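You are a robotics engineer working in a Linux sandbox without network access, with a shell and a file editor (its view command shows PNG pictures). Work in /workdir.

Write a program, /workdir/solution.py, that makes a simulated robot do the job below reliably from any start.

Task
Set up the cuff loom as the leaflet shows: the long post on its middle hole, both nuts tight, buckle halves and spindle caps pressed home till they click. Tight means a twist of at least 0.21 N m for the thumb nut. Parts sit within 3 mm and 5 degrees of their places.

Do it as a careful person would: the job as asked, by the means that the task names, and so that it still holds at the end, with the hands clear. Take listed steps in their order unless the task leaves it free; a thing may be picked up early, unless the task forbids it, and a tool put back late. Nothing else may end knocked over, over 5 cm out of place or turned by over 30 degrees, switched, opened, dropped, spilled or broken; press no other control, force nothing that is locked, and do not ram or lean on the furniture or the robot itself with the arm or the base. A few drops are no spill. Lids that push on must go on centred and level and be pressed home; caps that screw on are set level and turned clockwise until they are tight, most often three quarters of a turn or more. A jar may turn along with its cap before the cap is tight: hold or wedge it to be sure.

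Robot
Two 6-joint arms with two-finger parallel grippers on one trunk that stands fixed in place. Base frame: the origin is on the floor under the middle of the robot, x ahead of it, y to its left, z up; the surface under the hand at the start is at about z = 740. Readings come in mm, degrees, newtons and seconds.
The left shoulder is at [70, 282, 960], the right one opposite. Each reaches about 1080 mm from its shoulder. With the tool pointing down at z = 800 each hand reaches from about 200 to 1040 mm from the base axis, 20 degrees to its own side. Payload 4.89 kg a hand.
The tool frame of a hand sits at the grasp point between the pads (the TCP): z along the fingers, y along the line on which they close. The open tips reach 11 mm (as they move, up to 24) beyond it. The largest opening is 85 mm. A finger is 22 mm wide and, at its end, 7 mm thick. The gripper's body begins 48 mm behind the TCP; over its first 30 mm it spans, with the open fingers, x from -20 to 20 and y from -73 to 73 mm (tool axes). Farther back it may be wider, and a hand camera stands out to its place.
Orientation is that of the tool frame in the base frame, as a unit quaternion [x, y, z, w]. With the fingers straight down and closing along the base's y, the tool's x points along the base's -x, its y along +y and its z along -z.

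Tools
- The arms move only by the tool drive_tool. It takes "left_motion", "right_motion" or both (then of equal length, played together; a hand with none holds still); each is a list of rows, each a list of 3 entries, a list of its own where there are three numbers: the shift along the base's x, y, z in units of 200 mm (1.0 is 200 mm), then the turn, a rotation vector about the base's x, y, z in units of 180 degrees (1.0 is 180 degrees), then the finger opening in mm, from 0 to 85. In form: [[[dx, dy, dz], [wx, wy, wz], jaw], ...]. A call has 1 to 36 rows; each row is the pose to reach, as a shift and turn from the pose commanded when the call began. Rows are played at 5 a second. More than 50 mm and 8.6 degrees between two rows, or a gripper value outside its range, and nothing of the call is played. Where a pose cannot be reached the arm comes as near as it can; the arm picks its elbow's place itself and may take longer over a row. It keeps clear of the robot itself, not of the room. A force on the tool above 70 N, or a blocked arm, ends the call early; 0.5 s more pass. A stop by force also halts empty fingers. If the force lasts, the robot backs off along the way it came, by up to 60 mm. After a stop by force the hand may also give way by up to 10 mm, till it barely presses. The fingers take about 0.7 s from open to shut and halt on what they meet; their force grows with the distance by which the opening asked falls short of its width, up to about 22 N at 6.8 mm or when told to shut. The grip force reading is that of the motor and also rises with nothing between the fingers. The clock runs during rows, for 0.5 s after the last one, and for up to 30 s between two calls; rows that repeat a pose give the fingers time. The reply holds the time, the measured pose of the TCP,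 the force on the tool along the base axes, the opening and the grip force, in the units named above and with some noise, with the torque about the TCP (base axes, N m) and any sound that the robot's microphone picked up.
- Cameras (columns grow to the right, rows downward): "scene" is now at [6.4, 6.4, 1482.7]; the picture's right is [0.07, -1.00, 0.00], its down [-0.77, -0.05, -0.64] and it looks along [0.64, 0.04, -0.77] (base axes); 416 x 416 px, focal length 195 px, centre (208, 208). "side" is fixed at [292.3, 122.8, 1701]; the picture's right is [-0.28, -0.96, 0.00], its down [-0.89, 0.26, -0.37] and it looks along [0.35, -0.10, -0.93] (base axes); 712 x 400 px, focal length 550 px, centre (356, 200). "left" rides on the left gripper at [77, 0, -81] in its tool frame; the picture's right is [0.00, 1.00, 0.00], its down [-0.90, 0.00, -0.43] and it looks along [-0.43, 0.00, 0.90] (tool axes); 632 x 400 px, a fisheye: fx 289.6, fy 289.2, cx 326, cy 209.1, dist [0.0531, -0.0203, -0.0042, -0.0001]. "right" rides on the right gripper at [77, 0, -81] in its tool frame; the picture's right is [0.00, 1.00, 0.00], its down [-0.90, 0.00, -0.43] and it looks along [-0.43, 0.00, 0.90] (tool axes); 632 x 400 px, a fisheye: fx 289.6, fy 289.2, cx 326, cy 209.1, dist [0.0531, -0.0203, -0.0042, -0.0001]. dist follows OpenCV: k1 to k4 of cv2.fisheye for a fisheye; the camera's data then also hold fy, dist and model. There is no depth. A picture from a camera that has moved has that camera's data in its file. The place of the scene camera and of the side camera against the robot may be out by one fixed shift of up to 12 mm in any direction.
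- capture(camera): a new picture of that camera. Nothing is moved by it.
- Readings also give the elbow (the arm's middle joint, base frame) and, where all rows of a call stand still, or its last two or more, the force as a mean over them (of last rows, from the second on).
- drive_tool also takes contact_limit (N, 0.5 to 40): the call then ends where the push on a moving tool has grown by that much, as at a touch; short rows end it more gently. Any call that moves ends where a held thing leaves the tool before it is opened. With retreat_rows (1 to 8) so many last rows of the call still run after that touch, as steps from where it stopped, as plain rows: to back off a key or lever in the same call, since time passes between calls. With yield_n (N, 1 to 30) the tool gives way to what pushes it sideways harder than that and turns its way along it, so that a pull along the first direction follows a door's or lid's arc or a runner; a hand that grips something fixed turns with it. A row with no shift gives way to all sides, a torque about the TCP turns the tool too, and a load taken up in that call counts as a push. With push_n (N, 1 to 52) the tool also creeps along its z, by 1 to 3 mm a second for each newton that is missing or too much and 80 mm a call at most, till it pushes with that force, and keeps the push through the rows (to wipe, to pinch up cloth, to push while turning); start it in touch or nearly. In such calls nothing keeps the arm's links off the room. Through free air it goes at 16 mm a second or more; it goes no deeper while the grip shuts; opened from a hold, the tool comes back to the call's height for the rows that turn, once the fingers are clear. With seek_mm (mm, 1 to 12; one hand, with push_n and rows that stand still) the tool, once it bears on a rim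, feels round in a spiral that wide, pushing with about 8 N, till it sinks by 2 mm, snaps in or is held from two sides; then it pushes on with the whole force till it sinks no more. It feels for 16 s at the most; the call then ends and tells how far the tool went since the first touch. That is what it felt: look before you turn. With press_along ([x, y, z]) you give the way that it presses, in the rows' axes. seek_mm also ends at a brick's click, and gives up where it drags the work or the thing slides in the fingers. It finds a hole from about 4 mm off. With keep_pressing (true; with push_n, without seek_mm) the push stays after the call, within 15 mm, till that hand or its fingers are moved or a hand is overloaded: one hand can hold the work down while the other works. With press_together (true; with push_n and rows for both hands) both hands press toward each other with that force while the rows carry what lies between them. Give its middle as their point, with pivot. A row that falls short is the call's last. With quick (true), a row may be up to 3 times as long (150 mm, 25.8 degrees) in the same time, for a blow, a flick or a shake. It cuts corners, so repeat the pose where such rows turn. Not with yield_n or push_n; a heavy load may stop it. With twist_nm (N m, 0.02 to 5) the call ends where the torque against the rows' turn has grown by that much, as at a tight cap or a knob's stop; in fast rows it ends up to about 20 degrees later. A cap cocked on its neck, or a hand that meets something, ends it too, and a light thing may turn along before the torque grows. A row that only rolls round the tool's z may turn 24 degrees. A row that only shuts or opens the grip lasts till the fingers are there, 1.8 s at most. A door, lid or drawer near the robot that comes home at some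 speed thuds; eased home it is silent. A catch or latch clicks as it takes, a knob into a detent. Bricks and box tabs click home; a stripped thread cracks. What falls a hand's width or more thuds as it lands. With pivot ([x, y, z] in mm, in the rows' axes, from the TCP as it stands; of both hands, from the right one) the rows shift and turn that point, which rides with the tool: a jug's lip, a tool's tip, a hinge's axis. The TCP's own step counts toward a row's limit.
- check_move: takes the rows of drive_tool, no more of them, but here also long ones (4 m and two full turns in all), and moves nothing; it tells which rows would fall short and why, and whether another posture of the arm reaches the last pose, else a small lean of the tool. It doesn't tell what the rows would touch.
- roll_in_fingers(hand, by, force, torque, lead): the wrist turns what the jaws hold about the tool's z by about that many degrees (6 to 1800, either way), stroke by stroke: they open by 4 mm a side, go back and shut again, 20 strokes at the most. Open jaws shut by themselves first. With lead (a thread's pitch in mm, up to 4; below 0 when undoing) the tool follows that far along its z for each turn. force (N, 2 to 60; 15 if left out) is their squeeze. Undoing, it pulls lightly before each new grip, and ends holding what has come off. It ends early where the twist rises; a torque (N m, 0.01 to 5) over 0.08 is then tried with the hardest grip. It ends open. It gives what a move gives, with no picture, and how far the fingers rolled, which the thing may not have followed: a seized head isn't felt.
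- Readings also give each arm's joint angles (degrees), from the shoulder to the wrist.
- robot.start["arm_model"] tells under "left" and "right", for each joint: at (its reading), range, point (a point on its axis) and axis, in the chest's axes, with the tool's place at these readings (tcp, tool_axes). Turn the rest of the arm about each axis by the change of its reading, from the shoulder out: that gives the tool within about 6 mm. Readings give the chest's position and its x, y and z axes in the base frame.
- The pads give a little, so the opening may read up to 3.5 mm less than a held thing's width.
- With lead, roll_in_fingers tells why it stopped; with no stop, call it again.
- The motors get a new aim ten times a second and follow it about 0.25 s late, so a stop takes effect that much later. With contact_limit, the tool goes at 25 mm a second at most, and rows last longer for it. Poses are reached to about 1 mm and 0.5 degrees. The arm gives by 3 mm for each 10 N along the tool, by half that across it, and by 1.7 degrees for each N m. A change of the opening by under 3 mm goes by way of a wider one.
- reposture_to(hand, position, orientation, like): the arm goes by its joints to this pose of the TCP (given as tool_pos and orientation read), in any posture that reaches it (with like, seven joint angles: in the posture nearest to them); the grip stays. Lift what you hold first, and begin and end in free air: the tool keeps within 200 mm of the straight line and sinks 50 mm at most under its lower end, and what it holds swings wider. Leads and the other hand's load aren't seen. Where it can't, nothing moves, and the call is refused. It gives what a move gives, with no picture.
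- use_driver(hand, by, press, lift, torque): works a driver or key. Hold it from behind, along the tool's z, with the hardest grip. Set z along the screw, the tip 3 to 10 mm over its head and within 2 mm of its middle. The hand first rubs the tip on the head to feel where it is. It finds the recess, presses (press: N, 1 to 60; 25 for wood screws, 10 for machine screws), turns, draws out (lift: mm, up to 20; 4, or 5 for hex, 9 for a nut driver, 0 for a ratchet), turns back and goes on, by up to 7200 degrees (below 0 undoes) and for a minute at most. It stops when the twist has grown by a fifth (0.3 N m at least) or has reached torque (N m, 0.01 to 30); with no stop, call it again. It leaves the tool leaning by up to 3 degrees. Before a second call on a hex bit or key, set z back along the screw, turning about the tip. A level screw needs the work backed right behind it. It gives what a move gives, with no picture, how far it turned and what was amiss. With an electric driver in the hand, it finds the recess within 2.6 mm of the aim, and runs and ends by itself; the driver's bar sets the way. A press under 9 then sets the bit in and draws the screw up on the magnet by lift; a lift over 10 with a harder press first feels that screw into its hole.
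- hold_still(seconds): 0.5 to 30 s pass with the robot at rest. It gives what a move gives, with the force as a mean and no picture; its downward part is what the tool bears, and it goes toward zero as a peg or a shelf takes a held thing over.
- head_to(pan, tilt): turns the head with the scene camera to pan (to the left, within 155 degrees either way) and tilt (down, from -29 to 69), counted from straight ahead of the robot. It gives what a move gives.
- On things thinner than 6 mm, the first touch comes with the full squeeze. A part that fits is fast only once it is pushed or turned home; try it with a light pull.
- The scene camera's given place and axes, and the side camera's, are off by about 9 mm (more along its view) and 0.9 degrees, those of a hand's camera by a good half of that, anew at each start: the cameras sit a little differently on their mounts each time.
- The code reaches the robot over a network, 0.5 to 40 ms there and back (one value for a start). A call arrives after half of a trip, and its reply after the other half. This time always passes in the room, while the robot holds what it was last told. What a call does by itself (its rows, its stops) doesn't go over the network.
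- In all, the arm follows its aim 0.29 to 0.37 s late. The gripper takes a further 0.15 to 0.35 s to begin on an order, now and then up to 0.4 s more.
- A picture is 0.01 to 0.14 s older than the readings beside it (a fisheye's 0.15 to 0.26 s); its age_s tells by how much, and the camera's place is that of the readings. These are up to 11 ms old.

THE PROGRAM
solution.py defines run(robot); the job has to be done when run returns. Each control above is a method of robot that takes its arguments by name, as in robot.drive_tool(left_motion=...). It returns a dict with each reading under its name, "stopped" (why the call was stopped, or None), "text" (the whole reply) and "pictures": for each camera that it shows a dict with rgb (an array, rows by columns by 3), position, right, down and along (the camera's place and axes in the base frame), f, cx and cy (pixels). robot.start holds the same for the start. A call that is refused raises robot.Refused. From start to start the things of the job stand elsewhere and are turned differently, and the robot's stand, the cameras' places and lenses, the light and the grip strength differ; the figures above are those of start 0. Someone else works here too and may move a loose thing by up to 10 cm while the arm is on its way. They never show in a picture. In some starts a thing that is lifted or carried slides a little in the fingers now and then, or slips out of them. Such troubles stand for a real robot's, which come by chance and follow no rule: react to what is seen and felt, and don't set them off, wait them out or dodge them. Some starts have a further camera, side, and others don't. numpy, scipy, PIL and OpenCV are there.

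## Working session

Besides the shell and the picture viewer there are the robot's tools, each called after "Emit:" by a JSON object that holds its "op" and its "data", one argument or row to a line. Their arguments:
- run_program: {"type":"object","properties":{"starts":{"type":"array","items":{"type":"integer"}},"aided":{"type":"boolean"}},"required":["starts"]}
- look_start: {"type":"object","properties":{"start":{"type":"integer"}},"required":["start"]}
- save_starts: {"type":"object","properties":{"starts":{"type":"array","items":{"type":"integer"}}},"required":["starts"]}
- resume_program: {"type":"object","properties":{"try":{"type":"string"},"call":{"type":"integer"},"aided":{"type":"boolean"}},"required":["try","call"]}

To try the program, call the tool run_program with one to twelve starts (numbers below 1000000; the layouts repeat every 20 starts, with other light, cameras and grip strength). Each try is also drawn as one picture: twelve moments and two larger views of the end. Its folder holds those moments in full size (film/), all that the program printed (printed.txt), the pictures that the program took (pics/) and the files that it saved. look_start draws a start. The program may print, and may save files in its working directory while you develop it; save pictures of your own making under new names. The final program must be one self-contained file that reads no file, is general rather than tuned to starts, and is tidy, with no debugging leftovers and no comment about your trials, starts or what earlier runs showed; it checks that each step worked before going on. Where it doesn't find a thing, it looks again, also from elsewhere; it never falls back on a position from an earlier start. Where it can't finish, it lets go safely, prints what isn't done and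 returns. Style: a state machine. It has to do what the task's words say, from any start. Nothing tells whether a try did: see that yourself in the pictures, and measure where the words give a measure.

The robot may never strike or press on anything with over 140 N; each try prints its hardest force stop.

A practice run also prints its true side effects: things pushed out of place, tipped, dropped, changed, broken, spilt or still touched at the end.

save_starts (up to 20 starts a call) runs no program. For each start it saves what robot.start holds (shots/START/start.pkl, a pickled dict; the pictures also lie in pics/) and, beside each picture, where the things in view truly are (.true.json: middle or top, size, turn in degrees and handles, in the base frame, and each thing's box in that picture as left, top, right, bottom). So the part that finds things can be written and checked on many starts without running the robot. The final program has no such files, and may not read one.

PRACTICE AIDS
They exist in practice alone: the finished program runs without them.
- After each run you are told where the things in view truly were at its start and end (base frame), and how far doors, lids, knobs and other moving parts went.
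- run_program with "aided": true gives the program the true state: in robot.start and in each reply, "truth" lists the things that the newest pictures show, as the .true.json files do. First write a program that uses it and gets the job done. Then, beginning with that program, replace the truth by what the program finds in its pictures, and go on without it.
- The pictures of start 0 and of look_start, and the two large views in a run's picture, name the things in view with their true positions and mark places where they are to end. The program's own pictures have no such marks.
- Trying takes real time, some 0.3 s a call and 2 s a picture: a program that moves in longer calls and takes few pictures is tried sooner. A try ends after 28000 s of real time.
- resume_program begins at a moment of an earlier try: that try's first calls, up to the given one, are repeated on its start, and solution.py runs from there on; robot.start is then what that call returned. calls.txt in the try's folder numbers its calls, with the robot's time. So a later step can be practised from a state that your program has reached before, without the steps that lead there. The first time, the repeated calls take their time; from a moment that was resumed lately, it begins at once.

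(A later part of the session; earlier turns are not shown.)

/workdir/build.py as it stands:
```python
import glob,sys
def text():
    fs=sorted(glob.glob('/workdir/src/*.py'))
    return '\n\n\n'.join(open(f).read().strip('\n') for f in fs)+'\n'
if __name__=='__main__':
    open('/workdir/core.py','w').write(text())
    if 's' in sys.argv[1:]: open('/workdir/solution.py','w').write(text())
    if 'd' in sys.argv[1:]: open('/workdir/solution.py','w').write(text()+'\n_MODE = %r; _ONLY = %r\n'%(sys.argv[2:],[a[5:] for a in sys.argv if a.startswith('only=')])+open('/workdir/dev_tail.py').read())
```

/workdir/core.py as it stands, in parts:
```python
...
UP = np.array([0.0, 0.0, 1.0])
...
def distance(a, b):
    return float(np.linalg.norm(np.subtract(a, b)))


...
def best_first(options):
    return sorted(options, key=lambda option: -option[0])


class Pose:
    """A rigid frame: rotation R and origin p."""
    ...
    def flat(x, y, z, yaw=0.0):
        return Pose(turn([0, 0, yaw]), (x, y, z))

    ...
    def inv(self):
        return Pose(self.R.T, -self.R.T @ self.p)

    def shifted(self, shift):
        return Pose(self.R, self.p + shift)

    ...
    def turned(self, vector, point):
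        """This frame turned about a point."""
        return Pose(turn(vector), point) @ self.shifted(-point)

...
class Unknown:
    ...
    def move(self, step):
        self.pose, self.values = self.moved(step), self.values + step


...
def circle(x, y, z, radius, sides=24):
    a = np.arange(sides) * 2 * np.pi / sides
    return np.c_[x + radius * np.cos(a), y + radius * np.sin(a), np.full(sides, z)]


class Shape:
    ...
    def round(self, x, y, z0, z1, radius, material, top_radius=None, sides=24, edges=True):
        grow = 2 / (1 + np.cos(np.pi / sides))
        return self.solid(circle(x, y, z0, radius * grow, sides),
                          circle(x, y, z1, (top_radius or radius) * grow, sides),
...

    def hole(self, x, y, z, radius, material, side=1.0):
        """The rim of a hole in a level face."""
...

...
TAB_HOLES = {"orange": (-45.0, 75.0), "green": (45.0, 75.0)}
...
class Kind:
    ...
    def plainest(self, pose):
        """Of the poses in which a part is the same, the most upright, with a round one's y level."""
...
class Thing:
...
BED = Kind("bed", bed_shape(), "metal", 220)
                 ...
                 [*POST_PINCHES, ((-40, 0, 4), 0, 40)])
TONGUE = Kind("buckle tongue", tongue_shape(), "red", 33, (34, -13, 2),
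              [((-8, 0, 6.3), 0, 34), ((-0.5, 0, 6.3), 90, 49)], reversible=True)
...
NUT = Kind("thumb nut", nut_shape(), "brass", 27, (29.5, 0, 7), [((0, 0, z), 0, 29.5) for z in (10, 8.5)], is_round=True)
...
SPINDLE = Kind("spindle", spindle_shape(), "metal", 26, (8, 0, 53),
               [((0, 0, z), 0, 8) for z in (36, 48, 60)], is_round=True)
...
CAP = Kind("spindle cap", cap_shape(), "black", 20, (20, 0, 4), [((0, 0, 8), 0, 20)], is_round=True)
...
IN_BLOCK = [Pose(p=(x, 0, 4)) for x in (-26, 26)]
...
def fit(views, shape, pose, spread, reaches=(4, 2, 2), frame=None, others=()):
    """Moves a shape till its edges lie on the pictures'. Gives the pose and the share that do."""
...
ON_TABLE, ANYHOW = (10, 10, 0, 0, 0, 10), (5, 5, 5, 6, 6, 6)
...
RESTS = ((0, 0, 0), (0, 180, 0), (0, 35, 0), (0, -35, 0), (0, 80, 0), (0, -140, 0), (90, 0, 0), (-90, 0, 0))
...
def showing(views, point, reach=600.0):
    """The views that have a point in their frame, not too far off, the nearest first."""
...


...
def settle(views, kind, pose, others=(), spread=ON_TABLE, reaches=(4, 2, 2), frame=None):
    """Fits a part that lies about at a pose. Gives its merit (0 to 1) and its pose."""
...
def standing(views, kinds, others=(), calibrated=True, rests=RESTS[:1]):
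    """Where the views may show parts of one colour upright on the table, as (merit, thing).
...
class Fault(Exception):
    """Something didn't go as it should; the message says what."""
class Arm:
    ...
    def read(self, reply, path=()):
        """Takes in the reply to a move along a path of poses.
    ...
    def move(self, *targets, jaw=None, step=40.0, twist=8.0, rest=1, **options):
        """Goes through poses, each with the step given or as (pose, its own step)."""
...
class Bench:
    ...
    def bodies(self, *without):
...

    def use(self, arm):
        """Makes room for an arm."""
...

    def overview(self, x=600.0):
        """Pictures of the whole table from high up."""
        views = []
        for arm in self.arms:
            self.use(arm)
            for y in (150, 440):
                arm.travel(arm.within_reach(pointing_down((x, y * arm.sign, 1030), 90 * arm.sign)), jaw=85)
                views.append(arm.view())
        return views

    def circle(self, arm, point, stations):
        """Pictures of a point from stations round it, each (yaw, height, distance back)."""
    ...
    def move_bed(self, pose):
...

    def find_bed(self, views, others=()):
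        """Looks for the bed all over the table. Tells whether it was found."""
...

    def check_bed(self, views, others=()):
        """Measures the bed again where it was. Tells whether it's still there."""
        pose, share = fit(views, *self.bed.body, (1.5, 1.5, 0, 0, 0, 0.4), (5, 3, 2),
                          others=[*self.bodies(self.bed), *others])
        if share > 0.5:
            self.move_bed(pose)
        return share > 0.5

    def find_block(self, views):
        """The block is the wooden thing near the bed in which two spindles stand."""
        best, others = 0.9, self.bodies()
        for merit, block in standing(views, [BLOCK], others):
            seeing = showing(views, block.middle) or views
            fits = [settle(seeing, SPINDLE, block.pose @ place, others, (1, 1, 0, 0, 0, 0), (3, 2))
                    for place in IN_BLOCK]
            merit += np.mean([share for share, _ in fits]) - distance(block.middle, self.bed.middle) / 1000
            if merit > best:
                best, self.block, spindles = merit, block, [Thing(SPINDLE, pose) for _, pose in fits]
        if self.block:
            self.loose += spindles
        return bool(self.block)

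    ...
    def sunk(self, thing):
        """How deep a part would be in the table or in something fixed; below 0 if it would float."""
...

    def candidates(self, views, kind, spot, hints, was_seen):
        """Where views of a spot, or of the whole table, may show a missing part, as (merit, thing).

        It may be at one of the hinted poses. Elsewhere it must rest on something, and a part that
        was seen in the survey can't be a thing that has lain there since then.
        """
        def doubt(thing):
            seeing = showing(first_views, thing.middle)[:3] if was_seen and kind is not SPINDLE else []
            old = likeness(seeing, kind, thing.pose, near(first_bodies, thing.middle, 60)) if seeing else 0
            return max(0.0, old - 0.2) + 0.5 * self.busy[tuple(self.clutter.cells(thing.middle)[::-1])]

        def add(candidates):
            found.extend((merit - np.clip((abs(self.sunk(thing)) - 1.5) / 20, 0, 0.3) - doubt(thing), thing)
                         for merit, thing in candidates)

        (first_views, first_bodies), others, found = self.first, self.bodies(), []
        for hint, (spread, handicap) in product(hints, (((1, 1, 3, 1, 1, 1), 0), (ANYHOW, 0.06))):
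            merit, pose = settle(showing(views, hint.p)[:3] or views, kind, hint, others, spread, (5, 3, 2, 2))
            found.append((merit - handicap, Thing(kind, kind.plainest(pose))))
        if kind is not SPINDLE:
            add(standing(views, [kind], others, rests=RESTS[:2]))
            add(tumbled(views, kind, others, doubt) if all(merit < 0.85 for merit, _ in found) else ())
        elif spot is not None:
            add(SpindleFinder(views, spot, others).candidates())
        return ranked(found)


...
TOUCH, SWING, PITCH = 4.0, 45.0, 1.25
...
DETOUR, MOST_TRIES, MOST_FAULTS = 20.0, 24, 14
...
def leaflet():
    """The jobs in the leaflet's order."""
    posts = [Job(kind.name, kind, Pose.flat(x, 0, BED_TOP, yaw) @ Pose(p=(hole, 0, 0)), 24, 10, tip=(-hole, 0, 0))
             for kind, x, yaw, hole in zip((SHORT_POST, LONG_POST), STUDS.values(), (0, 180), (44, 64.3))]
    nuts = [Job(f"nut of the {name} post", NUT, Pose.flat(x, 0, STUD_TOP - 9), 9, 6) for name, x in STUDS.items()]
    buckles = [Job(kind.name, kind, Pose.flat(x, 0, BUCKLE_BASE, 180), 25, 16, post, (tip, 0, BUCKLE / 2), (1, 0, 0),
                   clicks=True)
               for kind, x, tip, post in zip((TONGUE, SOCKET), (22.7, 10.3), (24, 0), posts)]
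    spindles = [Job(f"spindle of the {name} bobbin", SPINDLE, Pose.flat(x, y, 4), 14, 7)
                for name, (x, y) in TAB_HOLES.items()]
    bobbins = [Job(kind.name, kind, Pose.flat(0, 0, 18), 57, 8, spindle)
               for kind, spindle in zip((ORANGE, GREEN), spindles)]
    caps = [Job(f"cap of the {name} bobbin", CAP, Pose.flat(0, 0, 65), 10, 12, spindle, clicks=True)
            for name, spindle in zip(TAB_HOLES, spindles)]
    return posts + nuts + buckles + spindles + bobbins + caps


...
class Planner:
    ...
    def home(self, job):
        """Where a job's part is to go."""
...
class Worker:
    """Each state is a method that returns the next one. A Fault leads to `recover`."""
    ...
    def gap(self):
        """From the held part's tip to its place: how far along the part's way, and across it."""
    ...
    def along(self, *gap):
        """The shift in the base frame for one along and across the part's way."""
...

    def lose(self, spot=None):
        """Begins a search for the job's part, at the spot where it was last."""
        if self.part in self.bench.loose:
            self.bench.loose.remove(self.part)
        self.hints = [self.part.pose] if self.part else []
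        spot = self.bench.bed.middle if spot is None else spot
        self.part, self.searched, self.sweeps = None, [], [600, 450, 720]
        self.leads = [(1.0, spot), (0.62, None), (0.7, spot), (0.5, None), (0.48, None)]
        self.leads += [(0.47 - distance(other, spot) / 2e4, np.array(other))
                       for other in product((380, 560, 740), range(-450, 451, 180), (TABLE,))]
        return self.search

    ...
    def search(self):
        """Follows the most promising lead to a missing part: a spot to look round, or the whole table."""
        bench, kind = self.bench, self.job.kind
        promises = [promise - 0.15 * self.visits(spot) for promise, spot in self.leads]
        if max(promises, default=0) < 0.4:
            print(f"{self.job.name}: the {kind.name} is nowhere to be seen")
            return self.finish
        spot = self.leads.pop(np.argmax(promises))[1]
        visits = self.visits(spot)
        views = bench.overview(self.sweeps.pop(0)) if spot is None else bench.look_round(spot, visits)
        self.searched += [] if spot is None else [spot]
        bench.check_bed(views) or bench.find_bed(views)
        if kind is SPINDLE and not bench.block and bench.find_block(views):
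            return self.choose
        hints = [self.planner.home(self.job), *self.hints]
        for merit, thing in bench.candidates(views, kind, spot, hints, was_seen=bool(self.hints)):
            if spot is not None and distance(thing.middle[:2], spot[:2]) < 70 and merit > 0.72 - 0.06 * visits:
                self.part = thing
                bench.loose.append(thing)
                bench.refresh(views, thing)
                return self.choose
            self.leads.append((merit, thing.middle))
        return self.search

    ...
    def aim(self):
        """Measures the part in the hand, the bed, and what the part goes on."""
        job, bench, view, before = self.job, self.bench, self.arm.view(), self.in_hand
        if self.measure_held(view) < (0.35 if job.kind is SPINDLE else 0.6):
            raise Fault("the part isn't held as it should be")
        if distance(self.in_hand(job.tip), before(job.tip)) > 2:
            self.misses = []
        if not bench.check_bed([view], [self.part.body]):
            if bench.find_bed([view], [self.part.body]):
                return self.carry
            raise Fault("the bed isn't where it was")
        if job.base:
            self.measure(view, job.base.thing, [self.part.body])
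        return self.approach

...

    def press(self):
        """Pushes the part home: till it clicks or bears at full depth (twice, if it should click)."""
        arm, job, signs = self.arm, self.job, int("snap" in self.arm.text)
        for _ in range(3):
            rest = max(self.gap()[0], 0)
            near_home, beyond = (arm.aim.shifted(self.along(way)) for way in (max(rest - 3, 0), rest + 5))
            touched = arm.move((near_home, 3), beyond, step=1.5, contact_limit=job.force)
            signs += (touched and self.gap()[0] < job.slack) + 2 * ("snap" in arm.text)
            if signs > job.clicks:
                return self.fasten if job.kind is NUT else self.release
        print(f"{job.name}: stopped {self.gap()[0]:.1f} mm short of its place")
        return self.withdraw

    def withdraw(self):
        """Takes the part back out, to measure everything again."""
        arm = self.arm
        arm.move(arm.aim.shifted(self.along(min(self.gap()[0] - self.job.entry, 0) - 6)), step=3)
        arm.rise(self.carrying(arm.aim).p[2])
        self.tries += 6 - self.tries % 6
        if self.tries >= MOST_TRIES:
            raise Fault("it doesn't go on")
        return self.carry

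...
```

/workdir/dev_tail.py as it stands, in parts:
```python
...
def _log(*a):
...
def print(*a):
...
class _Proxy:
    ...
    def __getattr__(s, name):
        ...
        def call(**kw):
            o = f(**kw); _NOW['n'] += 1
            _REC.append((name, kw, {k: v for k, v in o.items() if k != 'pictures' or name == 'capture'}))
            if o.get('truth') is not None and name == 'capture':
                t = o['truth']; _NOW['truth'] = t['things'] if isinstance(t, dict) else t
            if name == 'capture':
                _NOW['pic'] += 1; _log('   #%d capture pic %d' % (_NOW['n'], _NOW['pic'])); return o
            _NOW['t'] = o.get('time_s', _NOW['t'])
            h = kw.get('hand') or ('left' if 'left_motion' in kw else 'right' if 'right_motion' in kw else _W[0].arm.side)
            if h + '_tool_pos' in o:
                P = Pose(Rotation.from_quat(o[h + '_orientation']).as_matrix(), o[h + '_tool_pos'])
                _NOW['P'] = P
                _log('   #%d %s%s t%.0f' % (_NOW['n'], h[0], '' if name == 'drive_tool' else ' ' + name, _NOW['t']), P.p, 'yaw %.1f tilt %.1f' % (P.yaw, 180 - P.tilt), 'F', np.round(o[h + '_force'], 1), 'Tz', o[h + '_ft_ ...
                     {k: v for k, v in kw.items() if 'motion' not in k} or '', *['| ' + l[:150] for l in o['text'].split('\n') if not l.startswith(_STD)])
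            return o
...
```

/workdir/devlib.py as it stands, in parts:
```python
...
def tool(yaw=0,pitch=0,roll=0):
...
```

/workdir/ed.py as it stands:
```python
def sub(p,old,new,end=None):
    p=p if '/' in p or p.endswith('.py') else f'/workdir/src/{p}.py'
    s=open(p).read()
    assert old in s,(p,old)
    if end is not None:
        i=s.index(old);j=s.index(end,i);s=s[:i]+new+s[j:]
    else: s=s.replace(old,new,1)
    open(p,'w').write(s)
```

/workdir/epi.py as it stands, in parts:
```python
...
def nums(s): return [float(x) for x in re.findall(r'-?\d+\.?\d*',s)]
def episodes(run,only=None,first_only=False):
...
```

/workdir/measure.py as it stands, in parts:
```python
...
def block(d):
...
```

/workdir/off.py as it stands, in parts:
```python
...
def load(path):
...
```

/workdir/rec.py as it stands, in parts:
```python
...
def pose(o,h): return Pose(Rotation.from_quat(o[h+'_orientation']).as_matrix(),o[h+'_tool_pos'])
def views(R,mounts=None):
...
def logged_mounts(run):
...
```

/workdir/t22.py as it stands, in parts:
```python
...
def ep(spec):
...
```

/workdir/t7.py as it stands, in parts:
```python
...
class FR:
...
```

```bash
cd /workdir && cat runs/02[0-3]*/log.txt | awk '/^STATE/{s=$2" "$3" "$4} /heard:/{match($0,/heard: [a-z, ]*/); sub(/t[0-9]+$/,"",s); c[s" -> "substr($0,RSTART,RLENGTH)]++} END{for(k in c) print c[k],k}' | sort -k2 | head -50
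cat > t32.py <<'E'
"""bed share against slides along its length, for the aim views"""
from epi import *
import sys
for run in sys.argv[1:]:
    R=load(run);V,M=views(R,logged_mounts(run));L=open(glob.glob(f'runs/{run}*/log.txt')[0]).read().split('\n')
    w=Worker(FR(R));b=w.bench;state=None
    for i,l in enumerate(L):
        if l.startswith('STATE'):
            state=l.split()[1];name=' '.join(l.split()[2:-1]);job=next((j for j in w.jobs if j.name==name),None)
        elif 'capture pic' in l: pic=int(l.split()[-1])
        elif 'mounts' in l:
            x=nums(l.split('bed')[1]);b.bed=Thing(BED,Pose.flat(*x[:4]))
        elif 'bed share' in l and b.bed:
            x=nums(l)
            if state=='aim':
                out=[]
                for s in (0,-8,8,-16,16,-24,24):
                    P=b.bed.pose@Pose(p=(s,0,0));d=P@b.bed.pose.inv()
                    p,sh=fit([V[pic]],BED.shape,P,(1.5,1.5,0,0,0,0.4),(5,3,2),others=[(t.kind.shape,d@t.pose) for t in b.mounted])
                    out.append((sh,(b.bed.pose.inv()@p).p[0]))
                tr=[t for t in V[pic].truth if 'bed' in t['name']]
                best=max(out[1:])
                print(run[-2:],pic,name[:14],'stay %.2f (%.1f) best other %.2f (%.1f)'%(*out[0],*best),'true u %.1f'%(b.bed.pose.inv()(tr[0]['centre'])[0]) if tr else '')
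            if x[0]>0.55: b.move_bed(Pose.flat(*x[1:5]))
        elif l.startswith('PRINT') and l.endswith(': done'):
            job.thing=Thing(job.kind,w.planner.home(job));b.mounted.append(job.thing)
E
python3 t32.py 023_start74 023_start76
```

```text
2 carry nut of -> heard: thud 
5 pick cap of -> heard: thud
5 pick green bobbin -> heard: thud
12 pick nut of -> heard: thud
3 pick orange bobbin -> heard: thud
5 pick spindle of -> heard: thud
9 press buckle socket -> heard: snap
9 press buckle socket -> heard: snap 
1 press buckle tongue -> heard: pop 
4 press buckle tongue -> heard: snap
17 press buckle tongue -> heard: snap 
21 press cap of -> heard: snap
16 press cap of -> heard: snap 
1 set_down cap of -> heard: thud, thud 
1 set_down orange bobbin -> heard: thud 
1 withdraw buckle tongue -> heard: pop
74 12 short post stay 0.43 (-0.2) best other 0.35 (-7.2) true u -0.4
74 15 long post stay 0.30 (0.1) best other 0.25 (-4.7) true u -0.3
74 18 nut of the sho stay 0.78 (0.3) best other 0.58 (-10.8) true u -0.3
74 21 nut of the lon stay 0.83 (0.2) best other 0.70 (-15.4) true u -0.7
74 24 buckle tongue stay 0.71 (-0.3) best other 0.63 (8.0) true u 0.3
74 25 buckle tongue stay 0.63 (-1.7) best other 0.70 (-10.2) true u -10.5
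74 26 buckle tongue stay 0.64 (-2.2) best other 0.76 (-11.3) true u -11.9
74 27 buckle tongue stay 0.63 (-1.2) best other 0.69 (-11.4) true u -12.0
74 33 buckle tongue stay 0.64 (-1.2) best other 0.71 (-9.4) true u -9.3
74 46 buckle tongue stay 0.67 (1.7) best other 0.75 (-6.3) true u -6.1
74 61 buckle socket stay 0.79 (-2.7) best other 0.66 (-4.1) true u -2.8
74 64 spindle of the stay 0.90 (0.2) best other 0.76 (8.4) true u -0.1
74 67 spindle of the stay 0.88 (-0.4) best other 0.78 (-8.5) true u -0.4
74 70 orange bobbin stay 0.90 (0.2) best other 0.81 (-7.4) true u 0.0
74 73 green bobbin stay 0.84 (-1.0) best other 0.78 (8.4) true u -0.2
74 76 cap of the ora stay 0.89 (1.0) best other 0.84 (8.0) true u 0.9
74 79 cap of the gre stay 0.87 (-1.0) best other 0.83 (-17.3) true u -0.2
76 12 short post stay 0.44 (-0.1) best other 0.36 (-6.3) true u -0.2
76 15 long post stay 0.31 (0.3) best other 0.26 (7.4) true u 0.1
76 18 nut of the sho stay 0.73 (-0.1) best other 0.61 (-10.2) true u -0.2
76 21 nut of the lon stay 0.69 (-0.7) best other 0.57 (-7.5) true u -0.1
76 24 buckle tongue stay 0.72 (0.6) best other 0.63 (8.8) true u 0.5
76 27 buckle socket stay 0.68 (-0.0) best other 0.61 (-5.8) true u -0.3
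76 30 spindle of the stay 0.92 (0.6) best other 0.80 (-7.6) true u 0.0
76 33 spindle of the stay 0.97 (-0.0) best other 0.86 (-8.2) true u -0.5
76 36 orange bobbin stay 0.88 (0.1) best other 0.82 (-8.2) true u -0.5
76 39 green bobbin stay 0.96 (-0.9) best other 0.92 (-17.4) true u -0.5
76 42 cap of the ora stay 0.82 (0.8) best other 0.79 (-16.0) true u 0.4
76 45 cap of the gre stay 0.90 (-0.0) best other 0.87 (-8.7) true u -0.3
```

```bash
cd /workdir && python3 - <<'E'
from ed import sub
sub('f_bench','''    def check_bed(self''','''    def check_bed(self, views, others=(), may_slide=False):
        """Measures the bed again where it was, or slid along its length. Tells whether it's still there."""
        fits, others = [], [*self.bodies(self.bed, *self.mounted), *others]
        for slide in range(-24, 25, 8) if may_slide else (0,):
            shift = slide * self.bed.pose.R[:, 0]
            on_it = [(thing.kind.shape, thing.pose.shifted(shift)) for thing in self.mounted]
            pose, share = fit(views, BED.shape, self.bed.pose.shifted(shift), (1.5, 1.5, 0, 0, 0, 0.4), (5, 3, 2),
                              others=others + on_it)
            fits.append((share - 0.03 * bool(slide), pose))
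        share, pose = best_first(fits)[0]
        if share > 0.5:
            self.move_bed(pose)
        return share > 0.5

''',end='''    def find_block''')
sub('f_bench','''90 * arm.sign)), jaw=85)''','''90 * arm.sign)),
                           jaw=None if arm.held_width else 85)''')
sub('f_bench','''    def candidates(self, views''','''    def in_holes(self):
        """The poses in which a spindle may stand or lean in the free holes of the block and the bed."""
        holes = [self.bed.pose @ Pose.flat(x, y, 4) for x, y in TAB_HOLES.values()]
        holes += [self.block.pose @ place for place in IN_BLOCK] if self.block else []
        return [hole.turned(lean, hole([0, 0, 5])) for hole, lean in product(holes, [0 * UP, *circle(0, 0, 0, 6, 6)])
                if all(distance(hole.p, thing.pose.p) > 10 for thing in self.loose + self.mounted)]

    def candidates(self, views''')
sub('f_bench','''        for hint, (spread, handicap)''','''        hints = hints + self.in_holes() if kind is SPINDLE else hints
        for hint, (spread, handicap) in product(hints, (((1, 1, 3, 1, 1, 1), 0), (ANYHOW, 0.06))):
            seeing = showing(views, hint.p, 450)[:3]
            if seeing:
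                merit, pose = settle(seeing, kind, hint, others, spread, (5, 3, 2, 2), Pose(p=hint.p))
                found.append((merit - handicap, Thing(kind, kind.plainest(pose))))
''',end='''        if kind is not SPINDLE:
            add(standing''')
sub('c_shape4','(34, -13, 2)','(34, -15.5, 2)')
sub('g_jobs','25, 16, post','25, 12, post')
sub('i_work','else 0.6):','else 0.5):')
sub('i_work','''        if not bench.check_bed([view], [self.part.body]):''','''        if not bench.check_bed([view], [self.part.body], may_slide=self.tries + self.faults > 0):
            self.tries += 6
            if self.tries < MOST_TRIES and (bench.find_bed([view], [self.part.body])
                                            or bench.find_bed(bench.overview())):
                bench.use(self.arm)
                return self.carry
''',end='''            raise Fault("the bed isn't where''')
sub('i_work','bench.check_bed(views) or','bench.check_bed(views, may_slide=True) or')
sub('i_work','''    def press(self):''','''    def press(self):
        """Pushes the part home. One that should click and doesn't must stand a tug or the hardest push."""
        arm, job, clicked = self.arm, self.job, "snap" in self.arm.text
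        for more in (0, 2, 4):
            rest = max(self.gap()[0], 0)
            near_home, beyond = (arm.aim.shifted(self.along(way)) for way in (max(rest - 3, 0), rest + 5))
            touched = arm.move((near_home, 3), beyond, step=1.5, contact_limit=job.force + more)
            clicked |= "snap" in arm.text
            if not touched:
                arm.move(arm.pose)
            bears = touched and self.gap()[0] < job.slack
            if (clicked or bears and (more == 4 if job.kind is CAP else self.tug())) if job.clicks else bears:
                return self.fasten if job.kind is NUT else self.release
        print(f"{job.name}: stopped {self.gap()[0]:.1f} mm short of its place")
        return self.withdraw

''',end='''    def withdraw(self)''')
sub('i_work','''    def lose(self''','''    def tug(self):
        """Tells by a light pull whether the held part has latched."""
        held = self.arm.move(self.arm.aim.shifted(self.along(-5)), step=0.5, contact_limit=TOUCH)
        return held and "pop" not in self.arm.text

    def lose(self''')
E
python3 build.py
cat > t33.py <<'E'
"""raw merits of false candidates"""
from epi import *
import sys
for run in sys.argv[1].split(','):
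    for e in episodes(run,['nut','cap'],False):
        b=e['bench'];vs=e['views'];kind=e['job'].kind
        if e['n']>7: continue
        r=standing(vs,[kind],b.bodies(),rests=RESTS[:2])
        alltr=[t for v in vs for t in v.truth or [] if t['name']==kind.name]
        f=[(round(m,2),np.round(t.middle)) for m,t in r if m>0.72 and all(distance(x['centre'],t.middle)>15 for x in alltr)]
        if f: print(run,e['pics'][1],len(vs),kind.name,f,flush=True)
E
(python3 t33.py 021_start60,021_start61,021_start62,021_start63,020_start57,019_start48,019_start49,019_start50 & python3 t33.py 021_start64,021_start65,021_start66,021_start67,019_start51,019_start52,019_start53; wait) 2>&1 | head -50
```

```text
021_start64 79 3 spindle cap [(0.8, array([ 578., -403.,  749.])), (0.79, array([ 773., -562.,  749.]))]
021_start60 118 3 spindle cap [(0.78, array([962.,  96., 749.]))]
021_start64 94 3 spindle cap [(0.74, array([952.,  90., 749.]))]
021_start62 23 3 thumb nut [(0.79, array([ 621., -487.,  748.]))]
021_start62 26 3 thumb nut [(0.8, array([429., 508., 748.]))]
021_start62 41 3 thumb nut [(np.float64(0.72), array([ 765., -604.,  748.]))]
021_start62 56 3 thumb nut [(np.float64(1.02), array([353.,  -9., 748.]))]
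021_start63 65 3 spindle cap [(0.73, array([973.,  85., 749.])), (0.73, array([571., 126., 749.]))]
021_start63 69 3 spindle cap [(0.74, array([968.,  62., 749.]))]
021_start66 116 3 spindle cap [(0.74, array([995., 201., 749.]))]
021_start63 81 3 spindle cap [(0.73, array([969.,  63., 749.]))]
021_start63 85 3 spindle cap [(0.74, array([968.,  62., 749.]))]
021_start63 94 3 spindle cap [(0.74, array([988.,  91., 749.]))]
021_start66 129 4 spindle cap [(0.76, array([ 677., -401.,  749.]))]
021_start66 178 3 spindle cap [(0.75, array([980., 193., 749.]))]
021_start66 193 3 spindle cap [(0.79, array([363.,  34., 749.]))]
021_start66 205 3 spindle cap [(0.8, array([362.,  34., 749.]))]
021_start67 17 3 thumb nut [(np.float64(0.76), array([389., 589., 748.]))]
021_start63 126 3 spindle cap [(0.76, array([190., 445., 749.]))]
021_start63 135 3 spindle cap [(0.75, array([951.,  29., 749.]))]
021_start67 133 3 spindle cap [(0.74, array([291., -35., 749.]))]
020_start57 32 4 thumb nut [(np.float64(0.74), array([ 748., -487.,  748.]))]
019_start50 38 3 thumb nut [(np.float64(1.03), array([550., 248., 748.]))]
019_start53 45 3 thumb nut [(np.float64(1.05), array([345.,   1., 747.]))]
```

```bash
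cd /workdir && python3 - <<'E'
from ed import sub
sub('f_bench','''            found.extend((merit''','''            for merit, thing in candidates:
                plain = merit > 0.86 and thing.pose.tilt < 1
                merit -= np.clip((abs(self.sunk(thing)) - 1.5) / 20, 0, 0.3) + (0 if plain else doubt(thing))
                found.append((merit, thing))

''',end='''        (first_views, first_bodies)''')
sub('f_bench','''        It may be at one of the hinted poses. Elsewhere it must rest on something, and a part that
        was seen in the survey can't be a thing that has lain there since then.
''','''        It may be at one of the hinted poses. Elsewhere it must rest on something, and a part that
        was seen in the survey is hardly a thing that has lain there since then.
''')
E
python3 build.py
cat > t31.py <<'E'
from t22 import *
e=ep('023_start69/38');b=e['bench'];vs=e['views']
spot=vs[1].tool.p*(1,1,0)+(-20,0,850);t0=time.time()
print([(t.kind.name,t.pose.p) for t in b.loose if t.kind is SPINDLE])
r=b.candidates(vs,SPINDLE,spot,[e['w'].planner.home(e['job'])],True)
print([(round(m,2),t.middle,round(t.pose.tilt)) for m,t in r[:3]],time.time()-t0)
E
python3 t31.py; (python3 t18.py 021_start60,021_start61,021_start62,021_start63,023_start68,023_start70 > tmp/o1.txt & python3 t18.py 021_start64,021_start65,021_start66,021_start67,023_start72,023_start75,023_start76 > tmp/o2.txt; wait); cat tmp/o1.txt tmp/o2.txt | cut -c1-110
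```

```text
[('spindle', array([797.99,  23.92, 744.  ]))]
[(0.81, array([802.2 ,  75.62, 781.81]), 7), (np.float64(0.21), array([852.76, 114.24, 758.42]), 123), (0.21, array([700.17,   6.4 , 780.11]), 6)] 13.497158527374268
Still running in the background as job /tmp/bash_jobs.1000/839064aa7dc4 (pid 7920).
```

```bash
cd /workdir && cat tmp/o1.txt tmp/o2.txt | cut -c1-100
```

```text
60 13 thumb nut 0s 0.97 d1 t180/180
60 21 thumb nut 1s 1.02 d1 t180/180
60 26 thumb nut 0s 1.01 d1 t180/180
60 31 thumb nut 0s 1.01 d1 t180/180
60 36 thumb nut 0s 1.03 d1 t180/180
60 40 thumb nut 0s 0.89 d1 t0/0
60 47 thumb nut 15s 0.87 d1 t112/114
60 51 thumb nut 14s 0.88 d1 t37/35
60 55 thumb nut 14s 0.87 d1 t38/35
60 59 thumb nut 16s 0.87 d1 t37/35 | 0.41 [ 688. -550.  752.]
60 63 thumb nut 13s 0.87 d1 t36/35
60 67 thumb nut 15s 0.87 d1 t37/35
60 71 thumb nut 16s 0.88 d1 t37/35 | 0.64 [ 684. -556.  757.]
60 111 orange bobbin 0s 0.97 d0 t0/180
60 118 spindle cap 2s 0.89 d0 t0/0 | 0.61 [241. 367. 749.]
61 13 thumb nut 0s 0.91 d1 t0/0
61 20 thumb nut 1s 1.03 d1 t180/180
61 28 thumb nut 1s 1.00 d1 t180/180
61 33 thumb nut 1s 1.02 d1 t180/180
61 38 thumb nut 1s 0.99 d1 t180/180 | 0.40 [ 636. -521.  748.]
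61 43 thumb nut 1s 1.05 d1 t180/180
61 48 thumb nut 1s 1.04 d1 t180/180
61 53 thumb nut 1s 1.03 d1 t180/180
61 73 orange bobbin 0s 0.98 d0 t0/0
61 80 green bobbin 11s 0.82 d1 t89/90
61 88 green bobbin 12s 0.91 d1 t20/160
61 95 spindle cap 2s 0.86 d1 t0/0 | 0.57 [944. 269. 749.]
61 99 spindle cap 3s 0.95 d0 t0/0 | 0.62 [944. 269. 749.]
61 106 spindle cap 18s 0.81 d2 t85/88 | 0.52 [ 903. -587.  749.]
61 111 spindle cap 12s 0.83 d0 t84/88 | 0.52 [912. 110. 749.]
61 116 spindle cap 17s 0.88 d1 t92/90 | 0.57 [425. 256. 770.]
62 13 thumb nut 1s 0.88 d1 t0/0
62 23 thumb nut 1s 0.96 d1 t180/180 | 0.59 [ 621. -487.  748.]
62 31 thumb nut 1s 1.03 d1 t180/180
62 36 thumb nut 1s 1.03 d1 t180/180 | 0.65 [ 766. -605.  748.]
62 41 thumb nut 1s 1.03 d1 t180/180 | 0.65 [ 765. -604.  748.]
62 46 thumb nut 1s 1.02 d1 t180/180 | 0.64 [ 768. -607.  748.]
62 51 thumb nut 1s 1.01 d1 t180/180 | 0.50 [ 759. -610.  748.]
62 56 thumb nut 1s 1.02 [353.  -9. 748.]
62 84 orange bobbin 1s 0.95 d0 t0/0
62 94 green bobbin 13s 0.88 d0 t90/90 | 0.49 [275. 137. 762.]
62 102 green bobbin 11s 0.90 d0 t13/13
62 109 spindle cap 2s 0.93 d0 t0/0 | 0.47 [289. 577. 749.]
62 116 spindle cap 2s 0.96 d0 t0/0 | 0.42 [ 722. -332.  749.]
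63 13 thumb nut 0s 0.92 d1 t0/0
63 20 thumb nut 1s 0.90 d1 t0/0
63 27 thumb nut 17s 0.85 d2 t34/33
63 48 orange bobbin 11s 0.94 d0 t11/11
63 55 green bobbin 0s 0.96 d1 t0/0
63 62 spindle cap 36s 0.80 d1 t2/0
63 69 spindle cap 40s 0.78 d1 t4/0 | 0.56 d22 t34/0
63 73 spindle cap 31s 0.78 d2 t0/0 | 0.47 [968.  62. 750.]
63 77 spindle cap 37s 0.83 d2 t0/0 | 0.52 [ 759. -492.  749.]
63 81 spindle cap 40s 0.79 d0 t0/0 | 0.44 d34 t80/0
63 85 spindle cap 39s 0.77 d1 t2/0 | 0.54 d19 t139/0
63 89 spindle cap 37s 0.84 d1 t1/0
63 94 spindle cap 34s 0.82 d2 t1/0 | 0.79 d2 t180/135
63 122 spindle cap 30s 0.85 d1 t140/135 | 0.73 d1 t3/0
63 126 spindle cap 31s 0.78 d1 t140/135 | 0.78 d2 t1/0
68 19 thumb nut 1s 0.93 d1 t0/0
68 23 thumb nut 1s 0.89 d1 t0/0
70 27 long post 19s 0.83 d1 t0/90
64 13 thumb nut 10s 0.85 d1 t6/0
64 20 thumb nut 0s 0.89 d1 t0/0
64 41 orange bobbin 11s 0.91 d1 t11/11
64 48 green bobbin 0s 0.95 d0 t0/0
64 52 green bobbin 10s 0.77 d1 t90/90
64 56 green bobbin 10s 0.74 d1 t89/90
64 60 green bobbin 10s 0.72 d1 t89/90
64 65 green bobbin 0s 0.95 d1 t0/0
64 72 spindle cap 3s 0.95 d0 t0/0
64 79 spindle cap 17s 0.70 [ 578. -403.  749.] | 0.63 [937. 111. 750.]
65 13 thumb nut 1s 0.98 d1 t180/180 | 0.50 [381. 622. 748.]
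65 18 thumb nut 1s 0.98 d1 t180/180 | 0.48 [ 632. -298.  748.]
65 23 thumb nut 0s 0.89 d1 t180/180
65 28 thumb nut 0s 0.91 d1 t180/180
65 33 thumb nut 0s 0.92 d1 t180/180
65 38 thumb nut 0s 0.90 d1 t180/180
65 43 thumb nut 0s 0.89 d1 t180/180 | 0.43 [ 603. -585.  748.]
65 49 thumb nut 1s 0.97 d1 t180/180 | 0.89 d1 t0/0
65 79 green bobbin 0s 0.94 d0 t0/0 | 0.40 [241. 336. 762.]
65 89 spindle cap 23s 0.75 d2 t89/135 | 0.49 [633. -58. 771.]
66 13 thumb nut 1s 1.05 d1 t180/180 | 0.51 [321. 525. 748.]
66 18 thumb nut 1s 0.93 d1 t0/0
66 25 thumb nut 1s 0.98 d1 t180/180
66 30 thumb nut 0s 1.02 d1 t180/180
66 35 thumb nut 0s 0.99 d1 t180/180
66 40 thumb nut 0s 1.00 d1 t180/180
66 45 thumb nut 0s 1.02 d1 t180/180
66 50 thumb nut 0s 1.04 d1 t180/180
66 55 thumb nut 0s 1.01 d1 t180/180
66 75 orange bobbin 10s 0.85 d1 t89/90
66 79 orange bobbin 11s 0.80 d0 t90/90
66 83 orange bobbin 13s 0.79 d0 t90/90
66 87 orange bobbin 12s 0.78 d1 t90/90
66 91 orange bobbin 0s 0.96 d1 t0/0
66 101 green bobbin 19s 0.85 d0 t89/90
66 109 green bobbin 1s 0.95 d1 t0/0
66 116 spindle cap 40s 0.76 d2 t88/88 | 0.71 [992. 200. 751.]
66 120 spindle cap 37s 0.70 d2 t48/88 | 0.68 [980. 207. 751.]
66 175 spindle cap 4s 0.91 d0 t180/180 | 0.75 d1 t0/88
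66 183 spindle cap 14s 0.85 d3 t22/154 | 0.47 [ 662. -175.  749.]
66 188 spindle cap 21s 0.89 d2 t138/135
66 193 spindle cap 20s 0.86 [362.  34. 749.] | 0.53 [ 673. -180.  749.]
66 197 spindle cap 20s 0.85 d2 t87/88
66 201 spindle cap 22s 0.89 d1 t88/88
66 205 spindle cap 22s 0.87 [362.  34. 749.] | 0.51 [204. 343. 749.]
67 13 thumb nut 1s 0.90 d1 t0/0
67 17 thumb nut 9s 0.84 d1 t8/0 | 0.49 [389. 589. 748.]
67 22 thumb nut 0s 0.92 d1 t0/0
67 29 thumb nut 1s 0.91 d1 t180/180
67 37 thumb nut 0s 0.99 d1 t180/180
67 42 thumb nut 0s 1.00 d1 t180/180
67 47 thumb nut 0s 0.99 d1 t180/180
67 52 thumb nut 0s 0.99 d1 t180/180
67 57 thumb nut 8s 0.78 d1 t0/0
67 78 orange bobbin 0s 0.96 d1 t0/0
67 85 green bobbin 0s 0.93 d0 t0/0
67 92 spindle cap 27s 0.79 d2 t19/163 | 0.62 [544. 160. 769.]
67 99 spindle cap 6s 
67 133 spindle cap 35s 0.74 d0 t88/90 | 0.67 [291. -35. 749.]
67 165 spindle cap 27s 0.70 d3 t91/90 | 0.65 [290. -23. 749.]
72 29 thumb nut 1s 0.90 d1 t0/0
75 17 long post 1s 0.89 d1 t0/90
```

```bash
cd /workdir && python3 - <<'E'
s=open('dev_tail.py').read()
s=s.replace("""            if name == 'capture':
                _NOW['pic']""","""            if 'deaf' in _MODE and int(s.start['left_tool_pos'][0] * 10) % 3 == 0 and 'snap' in o.get('text', ''):
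                _log('   (deaf to a snap)'); o = dict(o, text=o['text'].replace('snap', 'xxxx'))
            if name == 'capture':
                _NOW['pic']""",1)
open('dev_tail.py','w').write(s)
E
python3 build.py d deaf && python3 -c "import ast;ast.parse(open('solution.py').read())"
```

```text
(no output)
```

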